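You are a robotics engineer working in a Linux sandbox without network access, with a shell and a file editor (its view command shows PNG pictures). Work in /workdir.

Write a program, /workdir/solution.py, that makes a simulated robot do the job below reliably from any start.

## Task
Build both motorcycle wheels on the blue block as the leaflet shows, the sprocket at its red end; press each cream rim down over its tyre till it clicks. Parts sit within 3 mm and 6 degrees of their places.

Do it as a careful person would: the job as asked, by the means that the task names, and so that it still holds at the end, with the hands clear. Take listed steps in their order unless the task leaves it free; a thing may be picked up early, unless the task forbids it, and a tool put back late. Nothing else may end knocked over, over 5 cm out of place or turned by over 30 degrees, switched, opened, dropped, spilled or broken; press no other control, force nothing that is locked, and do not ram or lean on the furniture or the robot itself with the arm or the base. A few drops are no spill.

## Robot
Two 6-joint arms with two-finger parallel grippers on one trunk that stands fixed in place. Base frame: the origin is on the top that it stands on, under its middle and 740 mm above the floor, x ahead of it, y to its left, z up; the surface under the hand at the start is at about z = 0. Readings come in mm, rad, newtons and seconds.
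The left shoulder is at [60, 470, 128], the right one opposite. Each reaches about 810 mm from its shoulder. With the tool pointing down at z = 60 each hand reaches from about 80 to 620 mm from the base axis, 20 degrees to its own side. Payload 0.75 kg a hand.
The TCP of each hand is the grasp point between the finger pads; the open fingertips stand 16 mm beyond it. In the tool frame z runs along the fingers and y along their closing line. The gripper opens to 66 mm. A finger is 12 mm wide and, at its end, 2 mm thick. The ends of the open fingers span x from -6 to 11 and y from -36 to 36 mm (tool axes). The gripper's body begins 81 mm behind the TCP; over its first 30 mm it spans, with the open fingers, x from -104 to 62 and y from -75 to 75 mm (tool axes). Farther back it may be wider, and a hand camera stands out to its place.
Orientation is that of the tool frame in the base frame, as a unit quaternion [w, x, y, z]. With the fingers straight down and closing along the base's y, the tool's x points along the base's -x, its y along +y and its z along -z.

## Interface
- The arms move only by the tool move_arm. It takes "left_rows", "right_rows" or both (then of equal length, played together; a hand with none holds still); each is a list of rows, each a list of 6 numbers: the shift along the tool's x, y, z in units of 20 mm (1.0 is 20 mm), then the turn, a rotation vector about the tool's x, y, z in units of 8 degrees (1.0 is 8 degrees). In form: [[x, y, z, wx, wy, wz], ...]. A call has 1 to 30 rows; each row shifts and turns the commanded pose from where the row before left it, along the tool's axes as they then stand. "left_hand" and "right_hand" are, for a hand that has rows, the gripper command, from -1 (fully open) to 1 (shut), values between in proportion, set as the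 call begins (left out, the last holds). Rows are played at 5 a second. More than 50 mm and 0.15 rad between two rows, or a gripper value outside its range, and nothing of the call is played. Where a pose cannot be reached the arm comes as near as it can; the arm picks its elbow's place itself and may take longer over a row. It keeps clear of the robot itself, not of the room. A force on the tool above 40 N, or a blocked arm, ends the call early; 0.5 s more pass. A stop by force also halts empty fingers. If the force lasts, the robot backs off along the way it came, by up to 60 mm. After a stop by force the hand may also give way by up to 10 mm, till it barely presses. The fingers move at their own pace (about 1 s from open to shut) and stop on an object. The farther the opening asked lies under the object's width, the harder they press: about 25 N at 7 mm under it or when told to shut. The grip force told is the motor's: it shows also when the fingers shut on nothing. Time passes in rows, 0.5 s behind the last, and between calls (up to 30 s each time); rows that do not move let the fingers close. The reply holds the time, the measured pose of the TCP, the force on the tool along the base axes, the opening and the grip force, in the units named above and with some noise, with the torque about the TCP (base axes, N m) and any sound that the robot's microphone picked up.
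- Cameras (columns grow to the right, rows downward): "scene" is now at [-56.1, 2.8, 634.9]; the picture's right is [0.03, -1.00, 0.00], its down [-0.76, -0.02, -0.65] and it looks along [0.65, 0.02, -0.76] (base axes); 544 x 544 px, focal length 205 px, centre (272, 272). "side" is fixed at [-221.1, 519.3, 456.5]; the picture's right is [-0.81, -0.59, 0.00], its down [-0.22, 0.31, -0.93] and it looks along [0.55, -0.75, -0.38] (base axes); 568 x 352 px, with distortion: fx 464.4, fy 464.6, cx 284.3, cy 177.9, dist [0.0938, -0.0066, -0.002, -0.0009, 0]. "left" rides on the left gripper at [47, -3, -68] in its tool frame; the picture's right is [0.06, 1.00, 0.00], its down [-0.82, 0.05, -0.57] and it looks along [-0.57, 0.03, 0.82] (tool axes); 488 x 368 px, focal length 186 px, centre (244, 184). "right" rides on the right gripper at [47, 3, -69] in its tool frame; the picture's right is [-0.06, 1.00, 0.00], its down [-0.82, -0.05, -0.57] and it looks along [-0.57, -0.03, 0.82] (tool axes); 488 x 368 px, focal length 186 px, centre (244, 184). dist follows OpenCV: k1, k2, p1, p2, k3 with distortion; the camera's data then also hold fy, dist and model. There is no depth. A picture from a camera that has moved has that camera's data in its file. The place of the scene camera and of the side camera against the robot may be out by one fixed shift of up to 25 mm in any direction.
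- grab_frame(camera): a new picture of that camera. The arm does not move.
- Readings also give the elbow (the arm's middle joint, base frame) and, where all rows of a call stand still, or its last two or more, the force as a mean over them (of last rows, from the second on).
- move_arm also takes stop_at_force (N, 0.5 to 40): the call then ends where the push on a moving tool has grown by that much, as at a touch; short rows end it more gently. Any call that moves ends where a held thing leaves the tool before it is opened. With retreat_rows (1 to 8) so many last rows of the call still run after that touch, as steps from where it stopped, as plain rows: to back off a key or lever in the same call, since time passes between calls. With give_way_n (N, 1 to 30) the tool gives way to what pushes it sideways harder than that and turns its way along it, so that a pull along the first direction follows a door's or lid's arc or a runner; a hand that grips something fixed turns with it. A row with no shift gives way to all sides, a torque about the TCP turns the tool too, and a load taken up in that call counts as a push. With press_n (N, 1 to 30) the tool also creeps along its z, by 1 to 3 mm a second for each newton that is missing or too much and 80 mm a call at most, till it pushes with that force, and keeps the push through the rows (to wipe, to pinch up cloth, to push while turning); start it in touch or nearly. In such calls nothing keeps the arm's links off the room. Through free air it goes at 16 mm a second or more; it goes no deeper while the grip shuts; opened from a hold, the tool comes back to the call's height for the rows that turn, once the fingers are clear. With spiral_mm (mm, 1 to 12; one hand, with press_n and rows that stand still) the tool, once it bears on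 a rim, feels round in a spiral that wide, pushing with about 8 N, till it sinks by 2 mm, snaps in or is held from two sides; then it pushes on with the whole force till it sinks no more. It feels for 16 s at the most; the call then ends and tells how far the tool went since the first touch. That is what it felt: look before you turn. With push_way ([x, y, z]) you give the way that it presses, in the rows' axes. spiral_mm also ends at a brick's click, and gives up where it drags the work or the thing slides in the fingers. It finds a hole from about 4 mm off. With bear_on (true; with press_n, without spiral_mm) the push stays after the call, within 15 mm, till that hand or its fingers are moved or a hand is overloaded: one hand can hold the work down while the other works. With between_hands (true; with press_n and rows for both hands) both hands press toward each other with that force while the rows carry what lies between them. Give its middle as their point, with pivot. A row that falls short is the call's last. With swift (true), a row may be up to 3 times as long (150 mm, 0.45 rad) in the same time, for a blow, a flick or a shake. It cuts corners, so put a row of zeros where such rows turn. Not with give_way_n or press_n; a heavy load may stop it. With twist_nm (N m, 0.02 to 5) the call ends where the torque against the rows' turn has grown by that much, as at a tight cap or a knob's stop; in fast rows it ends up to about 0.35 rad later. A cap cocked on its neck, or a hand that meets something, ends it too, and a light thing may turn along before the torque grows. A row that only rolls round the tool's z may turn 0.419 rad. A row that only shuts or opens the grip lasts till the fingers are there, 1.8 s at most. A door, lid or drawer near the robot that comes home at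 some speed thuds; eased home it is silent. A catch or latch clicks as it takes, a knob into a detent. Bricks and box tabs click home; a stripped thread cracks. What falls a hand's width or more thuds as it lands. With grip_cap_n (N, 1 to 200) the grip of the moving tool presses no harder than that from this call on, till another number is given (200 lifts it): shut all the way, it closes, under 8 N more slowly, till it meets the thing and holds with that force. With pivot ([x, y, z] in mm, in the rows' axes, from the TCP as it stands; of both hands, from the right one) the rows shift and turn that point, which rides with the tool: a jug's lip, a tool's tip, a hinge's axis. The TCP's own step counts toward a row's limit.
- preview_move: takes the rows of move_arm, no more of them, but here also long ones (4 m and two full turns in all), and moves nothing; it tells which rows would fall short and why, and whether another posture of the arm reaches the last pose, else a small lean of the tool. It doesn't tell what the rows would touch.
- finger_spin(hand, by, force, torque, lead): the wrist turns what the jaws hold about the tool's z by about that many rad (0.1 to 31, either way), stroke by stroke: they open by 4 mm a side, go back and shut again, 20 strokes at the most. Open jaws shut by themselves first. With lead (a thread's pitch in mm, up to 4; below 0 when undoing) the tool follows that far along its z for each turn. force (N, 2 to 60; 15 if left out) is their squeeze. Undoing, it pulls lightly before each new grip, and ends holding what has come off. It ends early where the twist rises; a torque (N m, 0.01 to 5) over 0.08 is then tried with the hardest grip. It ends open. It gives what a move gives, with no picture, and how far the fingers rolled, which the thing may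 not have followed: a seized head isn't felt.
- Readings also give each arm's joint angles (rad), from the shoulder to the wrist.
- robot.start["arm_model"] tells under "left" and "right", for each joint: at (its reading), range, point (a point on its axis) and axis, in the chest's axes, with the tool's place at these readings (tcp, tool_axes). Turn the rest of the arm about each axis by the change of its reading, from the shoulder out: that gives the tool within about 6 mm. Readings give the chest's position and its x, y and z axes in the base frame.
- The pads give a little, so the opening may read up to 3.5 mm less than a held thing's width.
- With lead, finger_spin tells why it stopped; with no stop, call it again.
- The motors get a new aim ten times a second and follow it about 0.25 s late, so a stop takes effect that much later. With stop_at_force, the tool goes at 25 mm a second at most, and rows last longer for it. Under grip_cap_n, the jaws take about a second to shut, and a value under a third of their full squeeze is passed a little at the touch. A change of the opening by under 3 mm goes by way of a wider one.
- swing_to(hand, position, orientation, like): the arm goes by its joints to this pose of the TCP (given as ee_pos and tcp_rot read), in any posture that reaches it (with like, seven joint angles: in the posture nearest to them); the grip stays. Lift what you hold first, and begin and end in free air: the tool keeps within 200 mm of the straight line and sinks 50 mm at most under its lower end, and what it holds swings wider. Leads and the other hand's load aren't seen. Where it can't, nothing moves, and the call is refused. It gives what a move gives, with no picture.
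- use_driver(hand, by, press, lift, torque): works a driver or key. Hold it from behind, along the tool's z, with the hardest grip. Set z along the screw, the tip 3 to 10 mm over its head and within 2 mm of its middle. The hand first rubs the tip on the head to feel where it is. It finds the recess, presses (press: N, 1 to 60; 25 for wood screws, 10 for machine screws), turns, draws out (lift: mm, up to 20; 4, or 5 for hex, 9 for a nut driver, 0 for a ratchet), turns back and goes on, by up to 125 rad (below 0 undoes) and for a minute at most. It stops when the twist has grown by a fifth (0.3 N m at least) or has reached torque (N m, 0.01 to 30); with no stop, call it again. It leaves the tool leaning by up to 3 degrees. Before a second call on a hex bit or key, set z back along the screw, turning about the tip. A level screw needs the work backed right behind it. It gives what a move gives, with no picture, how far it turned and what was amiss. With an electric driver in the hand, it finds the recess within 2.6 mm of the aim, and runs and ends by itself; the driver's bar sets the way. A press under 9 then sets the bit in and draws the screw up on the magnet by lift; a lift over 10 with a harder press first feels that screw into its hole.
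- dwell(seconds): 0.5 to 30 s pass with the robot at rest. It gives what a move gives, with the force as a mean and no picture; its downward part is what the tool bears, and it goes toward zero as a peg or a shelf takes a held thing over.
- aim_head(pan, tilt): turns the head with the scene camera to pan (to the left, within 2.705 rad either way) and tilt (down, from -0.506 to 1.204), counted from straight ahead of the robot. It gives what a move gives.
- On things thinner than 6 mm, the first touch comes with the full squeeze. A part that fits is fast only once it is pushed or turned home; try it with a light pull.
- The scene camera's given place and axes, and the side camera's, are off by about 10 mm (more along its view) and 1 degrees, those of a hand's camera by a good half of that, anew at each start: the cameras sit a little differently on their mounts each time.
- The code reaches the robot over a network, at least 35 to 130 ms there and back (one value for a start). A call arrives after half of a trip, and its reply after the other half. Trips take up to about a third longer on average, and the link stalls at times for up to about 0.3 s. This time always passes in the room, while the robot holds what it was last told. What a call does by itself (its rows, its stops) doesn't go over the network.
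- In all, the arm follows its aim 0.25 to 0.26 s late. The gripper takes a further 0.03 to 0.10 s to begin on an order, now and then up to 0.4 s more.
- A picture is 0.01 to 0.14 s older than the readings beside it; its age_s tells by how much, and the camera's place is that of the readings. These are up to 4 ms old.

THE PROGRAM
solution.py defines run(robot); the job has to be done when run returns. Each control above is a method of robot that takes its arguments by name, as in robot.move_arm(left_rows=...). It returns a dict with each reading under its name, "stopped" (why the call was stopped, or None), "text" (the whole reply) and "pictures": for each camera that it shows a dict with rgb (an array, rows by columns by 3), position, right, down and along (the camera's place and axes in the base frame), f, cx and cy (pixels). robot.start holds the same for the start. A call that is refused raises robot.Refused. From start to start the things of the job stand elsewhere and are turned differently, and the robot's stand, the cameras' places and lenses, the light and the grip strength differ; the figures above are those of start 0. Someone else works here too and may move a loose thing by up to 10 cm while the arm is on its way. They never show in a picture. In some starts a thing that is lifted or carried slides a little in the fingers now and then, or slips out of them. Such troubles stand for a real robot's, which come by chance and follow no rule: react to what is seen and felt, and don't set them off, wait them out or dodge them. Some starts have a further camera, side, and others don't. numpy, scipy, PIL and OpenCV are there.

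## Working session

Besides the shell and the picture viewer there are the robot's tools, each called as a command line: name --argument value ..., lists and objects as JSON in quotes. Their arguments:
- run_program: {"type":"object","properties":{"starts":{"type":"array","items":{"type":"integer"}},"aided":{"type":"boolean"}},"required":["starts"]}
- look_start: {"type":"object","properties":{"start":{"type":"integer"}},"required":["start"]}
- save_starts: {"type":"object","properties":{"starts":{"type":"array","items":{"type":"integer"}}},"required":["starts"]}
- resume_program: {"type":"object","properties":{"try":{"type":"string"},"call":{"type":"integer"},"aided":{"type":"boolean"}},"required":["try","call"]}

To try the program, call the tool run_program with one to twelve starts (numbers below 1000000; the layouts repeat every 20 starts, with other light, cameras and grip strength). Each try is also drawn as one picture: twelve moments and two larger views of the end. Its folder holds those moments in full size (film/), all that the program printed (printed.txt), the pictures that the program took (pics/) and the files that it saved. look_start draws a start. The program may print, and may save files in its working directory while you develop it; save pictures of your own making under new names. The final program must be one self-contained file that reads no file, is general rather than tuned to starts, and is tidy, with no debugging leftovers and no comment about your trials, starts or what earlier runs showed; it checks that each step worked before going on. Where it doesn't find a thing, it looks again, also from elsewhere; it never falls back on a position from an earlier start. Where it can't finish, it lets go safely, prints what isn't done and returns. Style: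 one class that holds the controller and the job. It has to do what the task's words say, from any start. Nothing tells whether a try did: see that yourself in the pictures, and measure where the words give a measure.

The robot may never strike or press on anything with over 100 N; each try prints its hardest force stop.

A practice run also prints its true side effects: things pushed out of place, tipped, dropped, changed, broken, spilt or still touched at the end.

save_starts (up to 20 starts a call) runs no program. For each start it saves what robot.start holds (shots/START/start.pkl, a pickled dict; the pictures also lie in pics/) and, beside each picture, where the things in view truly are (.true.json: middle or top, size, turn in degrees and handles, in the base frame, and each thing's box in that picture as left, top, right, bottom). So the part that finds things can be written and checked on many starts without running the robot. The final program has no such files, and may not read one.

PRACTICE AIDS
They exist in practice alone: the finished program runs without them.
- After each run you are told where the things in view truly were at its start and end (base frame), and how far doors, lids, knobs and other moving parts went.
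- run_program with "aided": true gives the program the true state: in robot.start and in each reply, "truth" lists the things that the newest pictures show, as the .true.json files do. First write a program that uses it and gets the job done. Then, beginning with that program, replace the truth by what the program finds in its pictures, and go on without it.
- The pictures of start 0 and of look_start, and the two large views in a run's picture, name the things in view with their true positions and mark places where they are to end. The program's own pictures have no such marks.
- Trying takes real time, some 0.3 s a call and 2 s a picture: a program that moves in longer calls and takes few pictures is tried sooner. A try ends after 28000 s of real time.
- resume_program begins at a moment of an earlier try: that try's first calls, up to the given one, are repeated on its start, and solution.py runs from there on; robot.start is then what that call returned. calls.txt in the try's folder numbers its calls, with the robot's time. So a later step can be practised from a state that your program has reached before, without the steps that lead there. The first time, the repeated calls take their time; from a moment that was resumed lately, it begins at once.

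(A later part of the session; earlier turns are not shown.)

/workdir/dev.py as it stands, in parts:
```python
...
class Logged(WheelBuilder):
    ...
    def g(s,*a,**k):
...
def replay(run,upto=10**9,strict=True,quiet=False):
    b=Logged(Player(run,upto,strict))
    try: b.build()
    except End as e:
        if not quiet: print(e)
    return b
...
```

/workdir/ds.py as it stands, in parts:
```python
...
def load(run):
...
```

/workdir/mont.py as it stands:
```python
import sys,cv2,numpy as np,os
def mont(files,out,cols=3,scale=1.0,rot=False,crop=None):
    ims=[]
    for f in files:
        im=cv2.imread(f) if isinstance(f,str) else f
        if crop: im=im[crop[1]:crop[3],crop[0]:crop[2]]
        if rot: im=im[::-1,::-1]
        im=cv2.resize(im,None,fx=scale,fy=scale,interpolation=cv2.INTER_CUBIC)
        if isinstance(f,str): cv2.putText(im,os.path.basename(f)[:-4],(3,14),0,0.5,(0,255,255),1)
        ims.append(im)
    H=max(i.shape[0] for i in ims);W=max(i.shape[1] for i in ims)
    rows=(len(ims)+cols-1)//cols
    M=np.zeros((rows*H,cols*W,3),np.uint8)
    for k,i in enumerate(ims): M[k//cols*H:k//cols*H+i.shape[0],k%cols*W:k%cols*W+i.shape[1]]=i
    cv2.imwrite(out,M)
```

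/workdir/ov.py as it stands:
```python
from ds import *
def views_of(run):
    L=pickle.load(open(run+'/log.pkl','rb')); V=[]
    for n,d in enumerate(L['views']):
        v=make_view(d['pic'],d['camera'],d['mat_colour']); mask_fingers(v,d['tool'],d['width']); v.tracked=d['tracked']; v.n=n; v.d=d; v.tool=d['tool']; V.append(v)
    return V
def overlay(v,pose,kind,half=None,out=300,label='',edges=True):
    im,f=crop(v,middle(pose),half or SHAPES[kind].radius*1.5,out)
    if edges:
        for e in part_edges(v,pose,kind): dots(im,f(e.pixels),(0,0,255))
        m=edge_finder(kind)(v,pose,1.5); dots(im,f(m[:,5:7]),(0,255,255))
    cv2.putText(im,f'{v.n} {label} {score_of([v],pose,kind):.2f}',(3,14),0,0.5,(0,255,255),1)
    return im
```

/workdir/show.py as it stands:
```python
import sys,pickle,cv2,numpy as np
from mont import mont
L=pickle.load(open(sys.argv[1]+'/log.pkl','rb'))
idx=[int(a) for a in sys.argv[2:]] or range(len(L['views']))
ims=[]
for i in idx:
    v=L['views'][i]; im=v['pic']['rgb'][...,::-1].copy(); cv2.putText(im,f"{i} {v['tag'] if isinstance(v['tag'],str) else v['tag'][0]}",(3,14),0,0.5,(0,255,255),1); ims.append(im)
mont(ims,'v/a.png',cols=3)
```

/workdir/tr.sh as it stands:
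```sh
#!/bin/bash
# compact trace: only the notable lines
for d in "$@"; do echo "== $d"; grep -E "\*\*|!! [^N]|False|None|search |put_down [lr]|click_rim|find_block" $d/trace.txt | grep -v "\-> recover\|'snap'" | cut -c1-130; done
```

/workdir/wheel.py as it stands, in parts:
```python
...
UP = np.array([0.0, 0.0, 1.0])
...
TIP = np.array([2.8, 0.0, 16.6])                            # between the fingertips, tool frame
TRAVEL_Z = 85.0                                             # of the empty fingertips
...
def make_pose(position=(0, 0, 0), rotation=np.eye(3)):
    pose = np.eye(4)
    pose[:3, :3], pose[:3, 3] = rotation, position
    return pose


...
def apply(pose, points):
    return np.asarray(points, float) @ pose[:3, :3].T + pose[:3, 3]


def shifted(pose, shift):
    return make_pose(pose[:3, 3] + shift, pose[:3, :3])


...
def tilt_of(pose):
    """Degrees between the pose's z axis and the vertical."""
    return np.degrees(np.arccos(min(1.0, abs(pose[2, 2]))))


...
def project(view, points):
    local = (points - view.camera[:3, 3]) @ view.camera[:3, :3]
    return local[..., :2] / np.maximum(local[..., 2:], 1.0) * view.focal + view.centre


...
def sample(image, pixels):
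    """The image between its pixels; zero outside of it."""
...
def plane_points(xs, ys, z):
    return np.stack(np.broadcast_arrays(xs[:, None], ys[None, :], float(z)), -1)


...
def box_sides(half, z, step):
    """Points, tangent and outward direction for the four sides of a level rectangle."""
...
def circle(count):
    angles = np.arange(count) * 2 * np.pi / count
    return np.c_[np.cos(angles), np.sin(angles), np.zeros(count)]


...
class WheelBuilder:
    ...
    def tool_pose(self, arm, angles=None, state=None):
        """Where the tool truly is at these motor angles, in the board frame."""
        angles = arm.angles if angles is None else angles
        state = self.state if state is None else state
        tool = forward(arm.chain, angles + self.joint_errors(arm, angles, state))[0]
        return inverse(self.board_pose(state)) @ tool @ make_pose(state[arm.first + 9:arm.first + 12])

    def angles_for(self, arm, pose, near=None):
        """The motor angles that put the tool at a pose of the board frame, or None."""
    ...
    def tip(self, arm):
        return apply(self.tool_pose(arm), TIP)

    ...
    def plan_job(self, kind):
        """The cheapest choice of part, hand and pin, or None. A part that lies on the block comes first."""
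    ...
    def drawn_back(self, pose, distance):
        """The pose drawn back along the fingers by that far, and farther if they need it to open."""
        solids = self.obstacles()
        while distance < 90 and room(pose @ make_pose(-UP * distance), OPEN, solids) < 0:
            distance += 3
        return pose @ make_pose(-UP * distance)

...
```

```bash
cd /workdir && ./tr.sh runs/022* 
```

```text
== runs/022_start0
  83.0 c45   v11  -> mount False
  83.0 c45   v11    put_down right
 158.9 c96   v18    ** DROP drum [-16.04  43.75  68.33]
 162.3 c98   v18    carry False [[-119, 39, 44], [-27, 43, 49], [-29, 41, 70], [-16, 43, 73], [-5, 42, 79], [-5, 43, 79]]
 169.2 c103  v19    is_seated False [ 0.59 -0.96  0.  ] 0.67 0.09
 171.2 c105  v20    is_seated False [1.54 0.88 0.02] 0.87 0.07
 171.2 c105  v20  -> mount False
 171.2 c105  v20  search drum
 175.7 c107  v21  -> search True
 276.2 c188  v33    ** DROP sprocket [ -3.47 -45.3   68.71]
 279.6 c190  v33    carry False [[-73, -32, 45], [-32, -43, 45], [-32, -43, 74], [-4, -45, 72], [8, -44, 80], [8, -44, 80]]
 286.0 c195  v34    is_seated False [1.57 1.5  0.02] 0.57 0.05
 287.8 c197  v35    is_seated False [-0.13 -2.29 -0.01] 3.07 0.05
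 287.8 c197  v35  -> mount False
 289.8 c199  v36  plan_job None co(47,144,20) co(13,250,6) ty(23,-227,14) ty(-119,-208,16) ri(-126,-70,17) ri(-58,-109,17) sp(-4,-
 289.8 c199  v36  search sprocket
 299.6 c201  v37    plan_job None co(47,144,20) co(13,250,6) ty(23,-227,14) ty(-119,-208,16) ri(-126,-70,17) ri(-58,-109,17) sp(-4
 308.1 c203  v38    plan_job None co(47,144,20) co(13,250,6) ty(23,-227,14) ty(-119,-208,16) ri(-126,-70,17) ri(-58,-109,17) sp(-4
 314.7 c205  v39    plan_job None co(47,144,20) co(13,250,6) ty(23,-227,14) ty(-119,-208,16) ri(-126,-70,17) ri(-58,-109,17) sp(-4
 321.5 c207  v40    plan_job None co(47,144,20) co(13,250,6) ty(23,-227,14) ty(-119,-208,16) ri(-126,-70,17) ri(-58,-109,17) sp(-4
 330.8 c209  v41    plan_job None co(47,144,20) co(13,250,6) ty(23,-227,14) ty(-119,-208,16) ri(-126,-70,17) ri(-58,-109,17) sp(-4
 337.9 c211  v42    plan_job None co(46,144,21) co(13,250,6) ty(23,-227,14) ty(-119,-208,16) ri(-126,-70,17) ri(-58,-109,17) sp(-4
 344.4 c213  v43  -> search True
 506.8 c341  v61  -> mount False
 506.8 c341  v61    put_down left
 556.2 c380  v67    ** DROP core [-26.92  46.08  71.68]
 559.5 c382  v67    carry False [[-109, 68, 44], [-41, 43, 46], [-42, 44, 71], [-27, 46, 76], [-14, 45, 81], [-14, 45, 81]]
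 559.5 c382  v67  -> mount False
 633.3 c435  v79    view sight_part tracked False [-0. -0.  0.]
 636.5 c438  v80    view pick tracked False [-0. -0. -0.]
 705.8 c491  v87    ** DROP tyre [-47.45 -96.65  38.17]
 709.1 c493  v87    carry False [[26, -223, 44], [-48, -131, 42], [-47, -96, 41], [-47, -84, 49], [-45, -85, 49]]
 709.1 c493  v87  -> mount False
 808.4 c573  v100   ** DROP rim [-27.49 -44.34  67.79]
 811.8 c575  v100   carry False [[-56, -105, 54], [-41, -44, 50], [-42, -44, 81], [-27, -44, 79], [-16, -44, 88], [-15, -43, 88]]
 811.8 c575  v100 -> mount False
== runs/022_start1
  88.5 c48   v10    ** DROP drum [ 6.98 43.94 69.18]
  91.8 c50   v10    carry False [[-74, 42, 43], [-29, 44, 48], [-28, 44, 70], [7, 43, 72], [17, 43, 78], [17, 43, 78]]
  98.3 c55   v11    is_seated False [-1.52  1.88 -0.03] 1.18 0.14
  99.9 c57   v12    is_seated False [-0.8   0.69 -0.  ] 0.38 0.14
  99.9 c57   v12  -> mount False
 101.8 c59   v13  search drum
 111.6 c63   v15  -> search True
 195.1 c127  v26    ** DROP sprocket [-31.87 -44.58  43.63]
 198.5 c129  v26    carry False [[-73, -32, 44], [-32, -45, 48], [-22, -47, 51], [-22, -47, 51]]
 198.5 c129  v26  -> mount False
 346.1 c249  v46  -> mount False
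 346.1 c249  v46    put_down left
 350.2 c251  v46      ** DROP core [ 24.   175.74  41.09]
 353.5 c253  v46      carry False [[106, 248, 47], [24, 175, 46], [15, 169, 45], [15, 169, 45]]
 353.5 c253  v46    -> put_down False
 382.2 c275  v52  -> mount False
 382.2 c275  v52    put_down left
 487.3 c357  v65    ** DROP tyre [ -53.11 -130.77   38.92]
 490.7 c359  v65    carry False [[-55, -205, 45], [-53, -131, 43], [-51, -120, 50], [-51, -120, 50]]
 490.7 c359  v65  -> mount False
 568.5 c421  v78  -> mount False
 568.5 c421  v78    put_down right
 735.6 c540  v98    ** DROP rim [  0.3  -42.21  67.55]
 739.0 c542  v98    carry False [[-163, -150, 53], [-42, -45, 49], [-41, -43, 75], [0, -42, 77], [11, -43, 85], [11, -43, 85]]
 745.9 c547  v99    is_seated False [-0.13  0.09  0.09] 3.05 0.66
 747.9 c549  v100   is_seated False [-0.37 -0.22  0.05] 2.95 0.68
 747.9 c549  v100 -> mount False
 749.9 c551  v101 search rim
 766.7 c555  v103 -> search True
== runs/022_start18
 243.4 c179  v31  -> mount False
 243.4 c179  v31    put_down left
 297.7 c216  v37    ** DROP core [-40.19 -26.32  42.2 ]
 301.0 c218  v37    carry False [[-38, 7, 45], [-40, -26, 46], [-41, -38, 41], [-41, -37, 40]]
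 301.0 c218  v37  -> mount False
 385.0 c288  v50    ** DROP tyre [-36.93 -44.04  67.36]
 388.3 c290  v50    carry False [[-112, -158, 45], [-50, -46, 39], [-48, -45, 72], [-37, -45, 70], [-26, -47, 71], [-26, -46, 72]]
 388.3 c290  v50  -> mount False
 514.0 c393  v70    ** DROP rim [-15.73 -45.25  66.64]
 517.4 c395  v70    carry False [[-13, -268, 53], [-40, -46, 46], [-41, -44, 80], [-16, -46, 77], [-5, -45, 83], [-5, -44, 83]]
 523.9 c400  v71    is_seated False [ 0.2  -0.48  0.12] 5.31 0.66
 525.6 c402  v72    is_seated False [-0.3   0.28 -0.19] 2.8 0.7
 525.6 c402  v72  -> mount False
 527.6 c404  v73  search rim
 541.6 c408  v75  -> search True
 555.5 c411  v75    ** TEXT 0 rad) right joints allow a turn about the tool's z of: [1.571, -0.175] chest position: [0.1, 0.1, 128
 556.3 c412  v75    ** TEXT 7 rad) right joints allow a turn about the tool's z of: [1.571, -0.175] chest position: [0.1, 0.1, 128
 557.6 c414  v76    ** TEXT 7 rad) right joints allow a turn about the tool's z of: [1.571, -0.175] chest position: [0.1, 0.1, 128
== runs/022_start19
 141.8 c98   v17    ** DROP sprocket [ 10.18 -42.28  68.4 ]
 145.1 c100  v17    carry False [[-71, -30, 45], [-32, -44, 43], [-31, -42, 74], [10, -42, 72], [21, -43, 79], [21, -42, 80]]
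 151.5 c105  v18    is_seated False [-0.55 -3.25 -0.02] 0.68 0.27
 153.0 c107  v19    is_seated False [-0.19 -0.77 -0.01] 1.27 0.23
 153.0 c107  v19  -> mount False
 155.0 c109  v20  search sprocket
 170.4 c113  v22  -> search True
 248.9 c174  v33  -> mount False
 248.9 c174  v33    put_down left
 349.5 c249  v46  -> mount False
 349.5 c249  v46    put_down left
 401.8 c285  v52    ** DROP core [-121.45   71.6    39.8 ]
 405.1 c287  v52    carry False [[-176, 90, 44], [-121, 71, 44], [-113, 68, 42], [-113, 68, 42]]
 405.1 c287  v52  -> mount False
 415.2 c294  v54  search core
 429.9 c298  v56  -> search True
 429.9 c298  v56  -> pick False
 434.4 c300  v57  -> pick False
 438.1 c302  v58  -> pick False
 438.1 c303  v59  -> pick False
 438.1 c304  v60  -> pick False
 438.1 c305  v61  -> pick False
 438.1 c306  v62  -> pick False
 438.1 c307  v63  -> pick False
```

```bash
cd /workdir && tail -50 runs/022_start19/trace.txt | cut -c1-170; python3 - <<'EOF'
import pickle
st,calls=pickle.load(open('/workdir/runs/022_start18/calls.pkl','rb'))
for i in (410,411,412,413):
    n,k,r=calls[i]; print(i,n,[l for l in r['text'].split('\n') if 'truth' not in l and ('body' in l or 'lean' in l)], r['right_ee_pos'], r['right_joint angles'])
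EOF
```

```text
 398.6 c283  v52  -> pick True
 398.6 c283  v52  mount right front
 401.8 c285  v52    ** DROP core [-121.45   71.6    39.8 ]
 405.1 c287  v52    carry False [[-176, 90, 44], [-121, 71, 44], [-113, 68, 42], [-113, 68, 42]]
 405.1 c287  v52  -> mount False
 405.1 c287  v52  recover right
 412.2 c292  v53    view let_go tracked True [ 0.37 -9.35  0.72]
 415.2 c294  v54  -> recover False
 415.2 c294  v54  search core
 429.9 c298  v56    plan_job ('right', 'core', 'front', 6.1) ri(111,-85,17) ri(-124,59,16) ty(-181,-80,4) ty(-114,-193,17) co(-112,70,24)
 429.9 c298  v56  -> search True
 429.9 c298  v56  pick right core[-112.07   70.27   24.48] tilt 20
 429.9 c298  v56  -> pick False
 429.9 c298  v56  recover right
 434.4 c300  v57  -> recover False
 434.4 c300  v57  plan_job ('right', 'core', 'front', 10.9) ri(111,-85,17) ri(-124,59,18) ty(-181,-80,4) ty(-114,-193,17) co(-112,70,24)
 434.4 c300  v57  pick right core[-112.07   70.27   24.48] tilt 20
 434.4 c300  v57  -> pick False
 434.4 c300  v57  recover right
 438.1 c302  v58  -> recover False
 438.1 c302  v58  plan_job ('right', 'core', 'front', 14.0) ri(111,-85,17) ri(-124,59,18) ty(-181,-80,4) ty(-114,-193,17) co(-112,70,24)
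 438.1 c302  v58  pick right core[-112.07   70.27   24.48] tilt 20
 438.1 c302  v58  -> pick False
 438.1 c302  v58  recover right
 438.1 c303  v59  -> recover False
 438.1 c303  v59  plan_job ('right', 'core', 'front', 18.8) ri(111,-85,17) ri(-125,59,20) ty(-181,-80,4) ty(-114,-193,17) co(-112,70,24)
 438.1 c303  v59  pick right core[-112.07   70.27   24.48] tilt 20
 438.1 c303  v59  -> pick False
 438.1 c303  v59  recover right
 438.1 c304  v60  -> recover False
 438.1 c304  v60  plan_job ('right', 'core', 'front', 19.7) ri(111,-85,17) ri(-124,59,17) ty(-181,-80,4) ty(-114,-193,17) co(-112,70,24)
 438.1 c304  v60  pick right core[-112.07   70.27   24.48] tilt 20
 438.1 c304  v60  -> pick False
 438.1 c304  v60  recover right
 438.1 c305  v61  -> recover False
 438.1 c305  v61  plan_job ('right', 'core', 'front', 24.1) ri(111,-85,17) ri(-124,59,18) ty(-181,-80,4) ty(-114,-193,17) co(-112,70,24)
 438.1 c305  v61  pick right core[-112.07   70.27   24.48] tilt 20
 438.1 c305  v61  -> pick False
 438.1 c305  v61  recover right
 438.1 c306  v62  -> recover False
 438.1 c306  v62  plan_job ('right', 'core', 'front', 25.9) ri(112,-86,15) ri(-124,59,17) ty(-181,-80,4) ty(-114,-193,17) co(-112,70,24)
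 438.1 c306  v62  pick right core[-112.07   70.27   24.48] tilt 20
 438.1 c306  v62  -> pick False
 438.1 c306  v62  recover right
 438.1 c307  v63  -> recover False
 438.1 c307  v63  plan_job ('right', 'core', 'front', 29.5) ri(114,-87,14) ri(-124,59,17) ty(-181,-80,4) ty(-114,-193,17) co(-112,70,24)
 438.1 c307  v63  pick right core[-112.07   70.27   24.48] tilt 20
 438.1 c307  v63  -> pick False
 438.1 c307  v63  recover right
 438.1 c308  v64  -> recover False
410 move_arm ["right hand out of reach, approached as far as the arm can: row 8 (row 8: the arm would meet the robot's body; short by 6.0 mm and 0.0 rad)"] [123.1, -78.2, 102.1] [1.822, 0.401, 0.0, 1.773, -0.92, 1.489, 1.449]
411 move_arm ["right hand out of reach, approached as far as the arm can: row 1 (row 1: the arm would meet the robot's body; short by 6.0 mm and 0.017 rad)"] [122.9, -78.0, 102.1] [1.822, 0.403, 0.0, 1.772, -0.918, 1.489, 1.449]Traceback (most recent call last):
  File "<stdin>", line 4, in <module>
KeyError: 'right_ee_pos'
```

```bash
cd /workdir && cat > t24.py <<'EOF'
from ov import *
import dev
b=dev.replay('runs/022_start19',upto=298,strict=False,quiet=True)
arm=b.arms['right']; plan=b.plan_job('core'); g=plan.grasp
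print(arm.angles,b.tip(arm),tilt_of(b.tool_pose(arm)))
print('grasp',g.pose,b.angles_for(arm,g.pose))
hover=b.drawn_back(g.pose,45); print(hover[:3,3],b.angles_for(arm,hover))
p=shifted(hover,UP*max(0,TRAVEL_Z-apply(hover,TIP)[2])); print(p[:3,3],b.angles_for(arm,p))
p=shifted(g.pose,UP*max(0,TRAVEL_Z+3-apply(g.pose,TIP)[2])); print(p[:3,3],b.angles_for(arm,p))
print(b.block)
print(arm.chain.limits)
EOF
python3 t24.py; grep -n "" runs/022_start18/trace.txt | sed -n '/ 527.6/,/ 575/p' | cut -c1-190 | head -40
```

```text
[ 1.3   0.6   1.02 -0.07  1.49  0.23] [-112.89   69.09  117.64] 0.5967178073373701
grasp [[   0.95   -0.18   -0.25 -111.09]
 [  -0.24   -0.94   -0.23   74.26]
 [  -0.19    0.28   -0.94   38.76]
 [   0.      0.      0.      1.  ]] [ 1.25  0.96  0.71  0.08  1.74 -1.73]
[-99.89  84.46  81.14] None
[-99.89  84.46 101.17] None
[-111.09   74.26  104.17] [ 1.25  0.97  0.47  0.1   1.97 -1.69]
[[ 1.   -0.    0.   30.21]
 [ 0.    1.    0.    0.07]
 [ 0.    0.    1.    0.  ]
 [ 0.    0.    0.    1.  ]]
[[-3.05  3.05]
 [-1.82  1.22]
 [ 0.03  3.11]
 [-3.05  3.05]
 [-1.83  2.2 ]
 [-3.05  3.05]]
173: 527.6 c404  v73  -> recover False
174: 527.6 c404  v73  search rim
175: 541.6 c408  v75    plan_job ('right', 'rim', 'rear', -26.1) ri(-13,242,9) ri(-14,-45,33)
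176: 541.6 c408  v75  -> search True
177: 541.6 c408  v75  pick right rim[-14.36 -44.83  33.38] tilt 64
178: 555.5 c411  v75    ** TEXT 0 rad) right joints allow a turn about the tool's z of: [1.571, -0.175] chest position: [0.1, 0.1, 128.2] chest axes: [[1.0, 0.0, 0.0], [0.0, 1.0, 0.0], [0.0,
179: 556.3 c412  v75    ** TEXT 7 rad) right joints allow a turn about the tool's z of: [1.571, -0.175] chest position: [0.1, 0.1, 128.2] chest axes: [[1.0, 0.0, 0.0], [0.0, 1.0, 0.0], [0.0,
180: 557.6 c414  v76    ** TEXT 7 rad) right joints allow a turn about the tool's z of: [1.571, -0.175] chest position: [0.1, 0.1, 128.2] chest axes: [[1.0, 0.0, 0.0], [0.0, 1.0, 0.0], [0.0,
181: 557.6 c415  v77    sight_part True [ -8.99 -44.6   30.7 ] tilt 63.88 3
182: 562.5 c419  v77    settle n=3 True miss [ 0.01 -0.47  0.34] z 39.39
183: 564.4 c422  v78    sight_part True [ -8.99 -44.61  30.67] tilt 63.8 4
184: 565.8 c423  v78    settle n=1 True miss [-0.39 -0.12 -0.64] z 35.9
185: 569.9 c426  v79  -> pick True
186: 569.9 c426  v79  mount right rear
187: 576.4 c428  v79    carry True [[-18, -44, 91], [32, -43, 92]]
188: 576.4 c429  v80    check_load sc 0.97 blk 1 held [-0.9   0.16 10.57] [12.06 -0.71] w 11.3 block [0.25 0.12] 0.0
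189: 579.1 c431  v80    settle n=1 True miss [ 0.24 -0.1  -1.01] z 60.51
190: 579.1 c432  v81    check_load sc 0.97 blk 1 held [-0.81  0.15 10.44] [11.64 -0.53] w 11.3 block [0.25 0.12] -0.01
191: 584.1 c437  v81    settle n=5 True miss [-0.28  0.12  0.9 ] z 58.1
192: 588.0 c441  v81    lower n=4 -0.04 miss [0.17 0.02 0.04] z 52.96
193: 590.1 c443  v81    !! None {'heard': 'snap'}
194: 592.0 c445  v81    lower n=4 0.58 miss [-0.03 -0.17 -0.58] z 48.78
195: 592.0 c445  v81    push_home True
196: 592.0 c445  v81    thread True
197: 592.0 c445  v81    press right
198: 593.0 c446  v81    -> press True
199: 599.5 c451  v82    is_seated True [-0.11 -0.08 -0.03] 0.23 0.99
200: 599.5 c451  v82  -> mount True
201: 599.5 c451  v82  plan_job ('left', 'rim', 'front', 0.5) ri(-13,242,9)
202: 599.5 c451  v82  pick left rim[-13.06 241.99   9.39] tilt 10
203: 611.3 c457  v84    sight_part True [-13.13 240.9    3.46] tilt 10.49 5
204: 613.7 c459  v84    settle n=1 True miss [ 0.32  0.25 -0.15] z 21.7
205: 615.7 c462  v85    sight_part True [-13.2  240.99   3.71] tilt 10.28 5
206: 618.0 c464  v85    settle n=2 True miss [0.38 0.12 0.45] z 12.9
207: 622.0 c467  v86  -> pick True
208: 622.0 c467  v86  mount left front
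209: 631.2 c471  v86    carry True [[-15, 244, 52], [-38, 46, 46], [-41, 45, 75], [29, 46, 80]]
210: 631.2 c472  v87    check_load sc 0.92 blk 1 held [-1.03  0.13  9.99] [2.4  0.86] w 10.8 block [0.41 0.06] 0.02
211: 633.5 c474  v87    settle n=1 True miss [ 0.36  0.38 -1.1 ] z 60.6
212: 633.5 c475  v88    check_load sc 0.91 blk 1 held [-1.06  0.09 10.04] [2.58 0.85] w 10.8 block [0.41 0.06] 0.02
```

```bash
cd /workdir && python3 - <<'EOF'
import pickle,numpy as np
np.set_printoptions(suppress=True,precision=2,linewidth=200)
L=pickle.load(open('runs/022_start19/log.pkl','rb'))
for i in range(48,58):
    v=L['views'][i]; print(i,v['tag'],v['hand'],v['tracked'],v['innov'][:3],np.degrees(v['innov'][3:]),v['tool'][:3,3],v['board'])
for p in L['plays']:
    if 283<p['call']<296: print(p['call'],p['by'],p['tip'],p['force'],p['w'],p['stopped'])
EOF
python3 show.py runs/022_start19 51 52 53 54 55 56
```

```text
48 approach right True [-0.5   0.84  0.33] [ 0.07 -0.17  0.27] [-179.23   91.55   66.73] [324.3  -58.68  -0.  ]
49 sight_part right True [-0.08  0.07 -0.24] [ 0.01 -0.04  0.03] [-177.63   92.15   36.69] [324.43 -58.87  -0.  ]
50 sight_part right True [-0.    0.11  0.04] [ 0.01 -0.01  0.01] [-176.9    93.58   25.56] [324.52 -59.04  -0.  ]
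51 pick right True [-0.16 -0.22 -0.19] [-0.02  0.07 -0.05] [-177.01   93.5    20.39] [324.53 -59.02  -0.  ]
52 let_go right True [ 0.37 -9.35  0.72] [-0.31 -0.07 -0.02] [-111.98   64.     86.46] [325.72 -52.31  -0.01]
53 recover right True [ 0.16 -0.31  0.02] [ 0.24  0.1  -0.04] [-111.96   64.55  160.17] [325.29 -50.58  -0.01]
54 search right True [ 1.05 -2.71 -0.23] [-0.4  -0.32  0.1 ] [-111.56   63.14  120.32] [324.95 -49.4   -0.  ]
55 search right True [0.04 1.63 0.24] [0.55 0.1  0.02] [-111.37   71.27  134.27] [324.52 -48.97  -0.  ]
56 recover right True [-0.16 -0.29 -0.12] [-0.03  0.06  0.02] [-111.46   70.67  161.93] [324.3  -48.67  -0.  ]
57 recover right True [0.02 0.04 0.14] [ 0.01 -0.02 -0.04] [-111.55   70.18  168.33] [324.23 -48.58  -0.  ]
284 follow [-176.34   90.1    44.12] [-0.2, -1.5, -3.7] 41.2 None
285 follow [-121.26   71.07   43.66] [2.4, 8.7, -0.4] 41.2 None
286 follow [-112.98   67.76   42.02] [0.5, 3.6, -1.5] 66.1 None
287 set_opening [-112.77   67.84   42.2 ] [-1.1, -2.7, 0.2] 0.1 None
288 set_opening [-112.12   68.12   42.28] [-0.7, -2.4, 0.0] 53.7 None
289 follow [-112.04   68.36   52.97] [-1.5, -1.6, -2.9] 53.7 None
290 follow [-111.85   69.04   69.12] [-0.1, -1.8, -3.1] 53.7 None
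291 set_opening [-111.59   70.56   69.16] [1.6, 4.2, 1.5] 66.0 None
293 follow [-111.39   61.82  143.61] [-1.6, -6.1, -3.5] 66.0 None
295 follow [-114.22   67.9   103.92] [1.2, 4.2, -1.1] 66.0 None
```

```bash
cd /workdir && python3 - <<'EOF'
import pickle,numpy as np
np.set_printoptions(suppress=True,precision=2,linewidth=200)
L=pickle.load(open('runs/022_start19/log.pkl','rb'))
for i in range(26,53):
    v=L['views'][i]; print(i,v['tag'],v['hand'],v['tracked'],v['innov'][:3],v['tool'][:3,3].round(),v['board'])
EOF
grep -n "view " runs/02[12]*/trace.txt | grep -v "first_survey\|listcomp" | cut -c1-140
```

```text
26 check_load right True [-0.06  0.23  0.21] [ 31. -44.  91.] [323.29 -48.02  -0.01]
27 check_load right True [ 0.07 -0.04 -0.29] [ 32. -43.  81.] [323.22 -48.01  -0.01]
28 let_go right True [-0.23 -0.14 -0.22] [ 32. -43.  86.] [323.32 -47.88  -0.01]
29 approach left True [ 1.41  0.26 -1.33] [ 27. 177.  77.] [322.53 -47.66  -0.01]
30 sight_part left True [-0.19 -0.18 -0.23] [ 22. 176.  48.] [322.62 -47.66  -0.01]
31 sight_part left True [ 0.03 -0.03 -0.13] [ 21. 174.  38.] [322.66 -47.69  -0.01]
32 pick left True [-0.13 -0.15  0.17] [ 21. 174.  35.] [322.66 -47.69  -0.01]
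33 check_load left True [-3.67  0.73  1.3 ] [-177.   77.   61.] [324.31 -50.15  -0.01]
34 let_go left True [ 0.22  0.6  -0.03] [-176.   80.   85.] [324.7  -50.67  -0.01]
35 approach right True [-0.57 -1.78  0.51] [-184.   77.   65.] [324.53 -49.49  -0.01]
36 sight_part right True [0.18 0.02 0.2 ] [-183.   82.   36.] [324.47 -49.32  -0.01]
37 sight_part right True [-0.08 -0.18 -0.3 ] [-185.   81.   24.] [324.43 -49.26  -0.01]
38 pick right True [-0.15 -0.01 -0.12] [-185.   81.   20.] [324.42 -49.24  -0.01]
39 check_load right True [1.39 0.61 0.13] [ 29. -40.  90.] [322.94 -49.09  -0.01]
40 check_load right True [-0.   -0.02  0.1 ] [ 31. -41.  81.] [322.71 -48.92  -0.01]
41 let_go right True [ 0.03 -0.3  -0.12] [ 34. -40.  87.] [322.58 -48.81  -0.01]
42 approach left True [ 1.87  1.45 -0.51] [-56. 249.  73.] [321.83 -49.52  -0.01]
43 sight_part left True [ 0.14 -0.12 -0.1 ] [-59. 238.  43.] [321.97 -49.84  -0.  ]
44 sight_part left True [-0.28 -0.08 -0.24] [-60. 237.  29.] [322.34 -49.89  -0.  ]
45 pick left True [ 0.23 -0.07 -0.11] [-60. 236.  27.] [322.28 -49.92   0.  ]
46 check_load left True [-0.65  6.61  1.44] [-179.   95.   59.] [324.56 -56.4    0.  ]
47 let_go left True [0.26 0.34 0.03] [-178.   85.   85.] [324.6 -58.    0. ]
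48 approach right True [-0.5   0.84  0.33] [-179.   92.   67.] [324.3  -58.68  -0.  ]
49 sight_part right True [-0.08  0.07 -0.24] [-178.   92.   37.] [324.43 -58.87  -0.  ]
50 sight_part right True [-0.    0.11  0.04] [-177.   94.   26.] [324.52 -59.04  -0.  ]
51 pick right True [-0.16 -0.22 -0.19] [-177.   94.   20.] [324.53 -59.02  -0.  ]
52 let_go right True [ 0.37 -9.35  0.72] [-112.   64.   86.] [325.72 -52.31  -0.01]
runs/021_start10/trace.txt:1:  29.4 c14   v1   view get_ready tracked True [-8.81  4.91  2.1 ]
runs/021_start10/trace.txt:2:  49.2 c22   v4   view get_ready tracked True [0.13 3.12 7.58]
runs/021_start10/trace.txt:104: 407.8 c272  v43    view approach tracked True [-2.22 -2.43 -1.52]
runs/021_start10/trace.txt:115: 430.9 c287  v47      view check_load tracked True [ 0.45 -6.35  2.1 ]
runs/021_start10/trace.txt:122: 463.6 c305  v49    view approach tracked True [-0.41  7.   -1.69]
runs/021_start10/trace.txt:152: 568.1 c382  v60      view check_load tracked True [0.16 6.79 2.18]
runs/021_start10/trace.txt:163: 617.6 c414  v65    view pick tracked False [-0.  0.  0.]
runs/021_start11/trace.txt:1:  28.9 c14   v1   view get_ready tracked True [ 7.69 -4.37  6.67]
runs/021_start11/trace.txt:2:  28.9 c14   v2   view get_ready tracked True [ 1.08 -4.91  0.31]
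runs/021_start11/trace.txt:3:  47.9 c22   v4   view get_ready tracked True [2.69 4.67 3.33]
runs/021_start11/trace.txt:73: 250.1 c171  v32      view check_load tracked True [ 1.64 -1.22  2.44]
runs/021_start13/trace.txt:1:  26.9 c14   v1   view get_ready tracked True [ 2.81 31.74  3.99]
runs/021_start14/trace.txt:1:  28.0 c14   v1   view get_ready tracked True [13.39 -6.46  6.17]
runs/021_start14/trace.txt:2:  48.7 c22   v4   view get_ready tracked True [-17.15  -2.94   6.33]
runs/021_start14/trace.txt:43: 184.5 c122  v21    view approach tracked True [ 1.45  3.43 -0.11]
runs/021_start15/trace.txt:1:  27.7 c14   v1   view get_ready tracked True [13.22  6.62  5.73]
runs/021_start15/trace.txt:2:  46.3 c22   v4   view get_ready tracked True [-6.11 -6.08  2.64]
runs/021_start16/trace.txt:1:  29.0 c14   v1   view get_ready tracked True [  1.36 -13.24   6.55]
runs/021_start16/trace.txt:2:  49.0 c22   v4   view get_ready tracked True [-3.61 -0.46  2.76]
runs/021_start16/trace.txt:235: 830.3 c554  v94    view sight_part tracked False [-0.  0. -0.]
runs/021_start16/trace.txt:238: 838.6 c562  v95    view pick tracked False [-0.  0.  0.]
runs/021_start17/trace.txt:1:  29.2 c14   v1   view get_ready tracked True [ -2.17 -11.75   3.06]
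runs/021_start17/trace.txt:2:  48.5 c22   v4   view get_ready tracked True [5.51 6.38 2.19]
runs/021_start9/trace.txt:1:  27.2 c14   v1   view get_ready tracked True [ 6.18 12.65  5.77]
runs/021_start9/trace.txt:2:  47.1 c22   v4   view get_ready tracked True [-5.11  1.    5.03]
runs/021_start9/trace.txt:62: 234.7 c167  v28    view approach tracked True [ 2.6   2.32 -0.06]
runs/021_start9/trace.txt:73: 255.8 c184  v32      view check_load tracked True [-3.92  1.4  -0.34]
runs/022_start0/trace.txt:1:  28.2 c14   v1   view get_ready tracked True [ 3.98 10.73  4.88]
runs/022_start0/trace.txt:2:  28.2 c14   v2   view get_ready tracked True [ 1.04 -3.1   0.73]
runs/022_start0/trace.txt:3:  47.2 c22   v4   view get_ready tracked True [-2.4   9.93  3.77]
runs/022_start0/trace.txt:172: 633.3 c435  v79    view sight_part tracked False [-0. -0.  0.]
runs/022_start0/trace.txt:175: 636.5 c438  v80    view pick tracked False [-0. -0. -0.]
runs/022_start1/trace.txt:1:  29.6 c14   v1   view get_ready tracked True [-8.25 15.32  1.62]
runs/022_start1/trace.txt:2:  48.6 c22   v4   view get_ready tracked True [ 3.1  11.93  4.29]
runs/022_start18/trace.txt:1:  28.6 c14   v1   view get_ready tracked True [-11.67 -20.6    5.09]
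runs/022_start18/trace.txt:2:  49.0 c22   v4   view get_ready tracked True [-8.01 -7.14  4.42]
runs/022_start19/trace.txt:1:  27.9 c14   v1   view get_ready tracked True [34.05 -9.24  7.23]
runs/022_start19/trace.txt:2:  47.1 c22   v4   view get_ready tracked True [-2.83 -7.04  9.28]
runs/022_start19/trace.txt:70: 253.7 c177  v34      view check_load tracked True [-3.67  0.73  1.3 ]
runs/022_start19/trace.txt:106: 355.9 c252  v47      view check_load tracked True [-0.65  6.61  1.44]
runs/022_start19/trace.txt:123: 412.2 c292  v53    view let_go tracked True [ 0.37 -9.35  0.72]
```

```bash
cd /workdir && python3 show.py runs/022_start19 33 46 47 48 52 55
```

```text
(no output)
```

View /workdir/v/a.png

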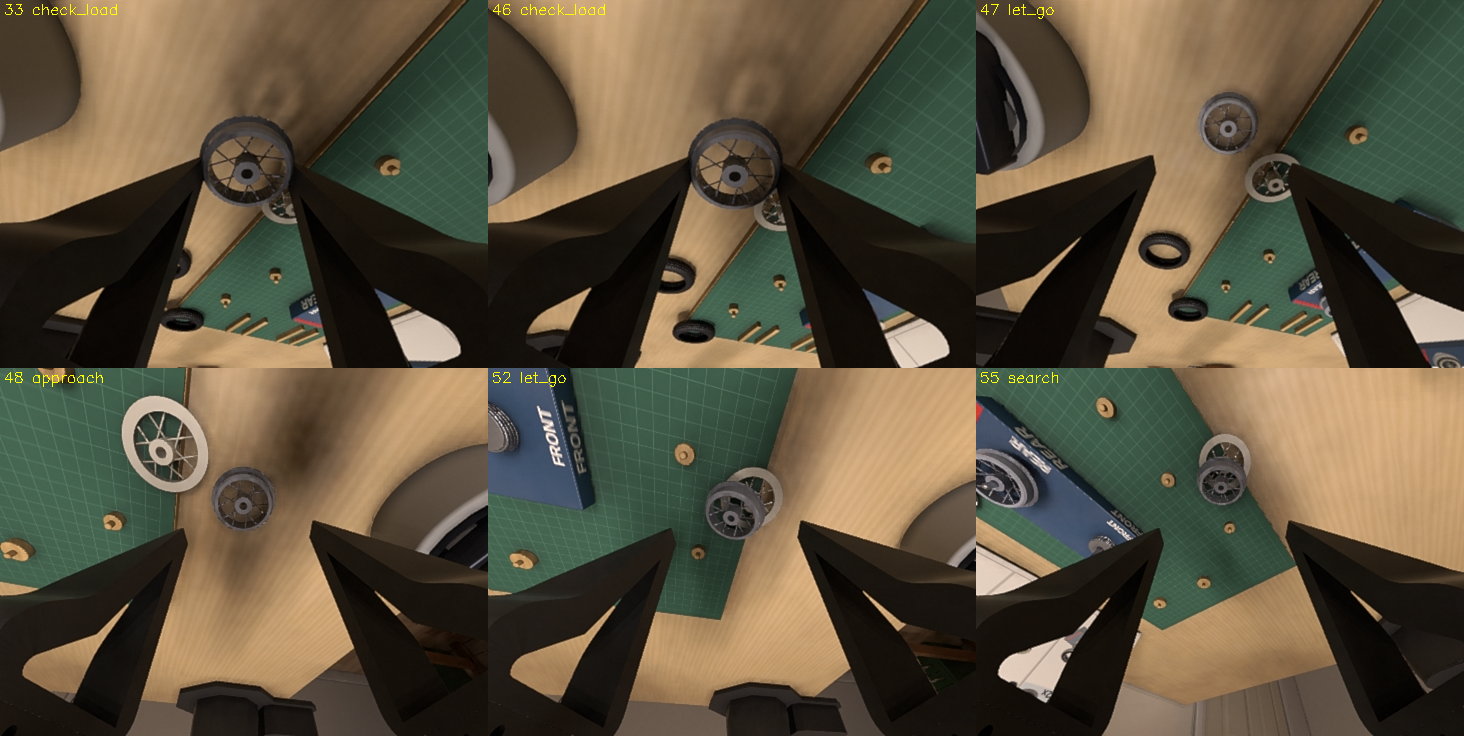

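```bash
cd /workdir && cat > t25.py <<'EOF'
from ov import *
def marks():
    off=[p+o*4 for p,_,o in box_sides(BOARD_HALF,MAT_Z,6)]; on=[p-o*5 for p,_,o in box_sides(BOARD_HALF,MAT_Z,6)]
    off+=[[x,y,HOLDER_Z]+circle(8)*r/2 for x,y,r in PEGS]
    off+=[plane_points(np.array([x*1.]),np.linspace(y-29,y+29,8),HOLDER_Z-2)[0] for x,y in RAILS]
    return np.vstack(off),np.vstack(on)
off,on=marks()
def wrong(v,pose):
    return sum(sample(v.masks[c]*v.free,project(v,apply(pose,p))).sum() for c,p in(('mat',off),('wood',on)))
S=[(0,0),(10,0),(-10,0),(0,10),(0,-10)]
M=[]
for run in sorted(glob.glob('runs/02[12]*')):
    V=views_of(run)
    for v in V:
        if not v.tracked: continue
        w=np.array([wrong(v,make_pose([x,y,0])) for x,y in S]); m=w[1:].min()-w[0]; M.append((m,w[0]))
        if m<5: print(run,v.n,v.d['tag'],v.tool[:3,3].round(),w.round())
M=np.array(M); print(len(M),np.percentile(M,[0,1,5,25,50,75,95,99,100],axis=0))
EOF
python3 t25.py
```

```text
runs/021_start10 16 sight_part [35. 44. 54.] [ 0. 23. 20.  1.  6.]
runs/021_start10 17 pick [34. 45. 49.] [ 0. 19. 15.  2.  6.]
runs/021_start10 46 check_load [-184.  -93.   57.] [ 62. 131. 146.  87.   3.]
runs/021_start10 47 let_go [-191.  -86.   88.] [ 64. 137. 160.  97.   4.]
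runs/021_start10 53 check_load [36. 42. 69.] [ 0. 47. 38.  5.  3.]
runs/021_start10 63 sight_part [-202.  -90.   24.] [ 2. 20. 20.  1.  2.]
runs/021_start10 72 pick [ 54. 256.  27.] [ 0.  7.  3. 18. 16.]
runs/021_start11 23 pick [-157. -102.   20.] [11. 43. 38. 28. 16.]
runs/021_start11 29 sight_part [-76. 245.  30.] [21. 94. 66. 23. 47.]
runs/021_start11 30 pick [-77. 244.  26.] [19. 61. 39. 23. 36.]
runs/021_start13 25 check_load [ 32. -42.  79.] [ 0. 63. 52. 11.  2.]
runs/021_start13 40 pick [-106. -200.   29.] [ 3. 57. 47. 27.  6.]
runs/021_start13 53 sight_part [-108.  -97.   44.] [ 1. 55. 66.  9.  3.]
runs/021_start13 54 pick [-108.  -96.   41.] [ 2. 35. 55.  6.  2.]
runs/021_start14 46 let_go [ 34. -40.  88.] [ 0. 82. 71.  9.  5.]
runs/021_start15 9 pick [-71.  35.  37.] [ 9. 43. 49. 18. 12.]
runs/021_start15 40 check_load [ 33. -43.  69.] [ 0. 74. 63.  4.  3.]
runs/021_start15 64 sight_part [-172. -102.   29.] [ 0. 22. 23.  0.  4.]
runs/021_start15 65 pick [-173. -101.   26.] [ 0. 22. 20.  2.  0.]
runs/021_start17 23 pick [-126.  189.   32.] [ 2. 14. 13. 15.  4.]
runs/021_start17 40 approach [-109. -249.   67.] [ 20. 159. 156.  55.  17.]
runs/021_start17 41 sight_part [-105. -239.   45.] [ 20. 151. 145.  52.  17.]
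runs/021_start17 42 sight_part [-103. -235.   31.] [ 17. 135. 131.  43.  13.]
runs/021_start17 43 pick [-104. -234.   27.] [ 14. 126. 100.  39.  13.]
runs/021_start17 70 pick [116. 135.  37.] [ 0. 23. 18.  5.  5.]
runs/021_start9 30 pick [ 97. 246.  21.] [ 19. 107. 106.  32.  18.]
runs/021_start9 45 check_load [ 32. -42.  71.] [ 0. 65. 56.  4.  5.]
runs/022_start0 98 sight_part [ -56. -106.   39.] [15. 56. 61. 32. 16.]
runs/022_start1 34 let_go [ 32. -42.  84.] [ 0. 54. 41.  5.  2.]
runs/022_start1 45 pick [107. 246.  21.] [ 4. 65. 63.  8. 16.]
runs/022_start1 82 sight_part [-170.  -43.   25.] [ 0. 22. 25.  3.  5.]
runs/022_start1 83 pick [-171.  -43.   19.] [ 0. 20. 25.  2.  3.]
runs/022_start1 97 pick [-162. -145.   26.] [ 0. 16. 20.  9.  2.]
runs/022_start1 105 sight_part [-31. -40.  47.] [ 1. 35. 31. 10.  6.]
runs/022_start18 44 check_load [ 33. -43.  80.] [ 0. 56. 56.  8.  5.]
runs/022_start18 64 check_load [ 32. -42.  70.] [ 0. 67. 58.  2.  4.]
runs/022_start18 75 approach [-101.  -36.  103.] [15. 74. 40. 41. 19.]
runs/022_start18 78 pick [-30. -40.  47.] [18. 22. 27. 31. 27.]
runs/022_start19 37 sight_part [-185.   81.   24.] [ 2. 14. 14.  9.  6.]
runs/022_start19 46 check_load [-179.   95.   59.] [ 54. 119. 119.  23.  65.]
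runs/022_start19 47 let_go [-178.   85.   85.] [ 62. 140. 152.  13.  76.]
runs/022_start19 48 approach [-179.   92.   67.] [15. 26. 28.  0. 20.]
runs/022_start19 49 sight_part [-178.   92.   37.] [ 7. 16. 18.  2.  9.]
runs/022_start19 50 sight_part [-177.   94.   26.] [ 8. 16. 13.  2. 10.]
runs/022_start19 51 pick [-177.   94.   20.] [ 7. 16. 13.  2. 10.]
992 [[-60.28   0.  ]
 [ -2.29   0.  ]
 [  5.18   0.  ]
 [ 16.5    0.  ]
 [ 25.9    0.65]
 [ 38.58   3.03]
 [ 62.21  14.52]
 [ 71.52  23.07]
 [ 93.44  64.12]]
```

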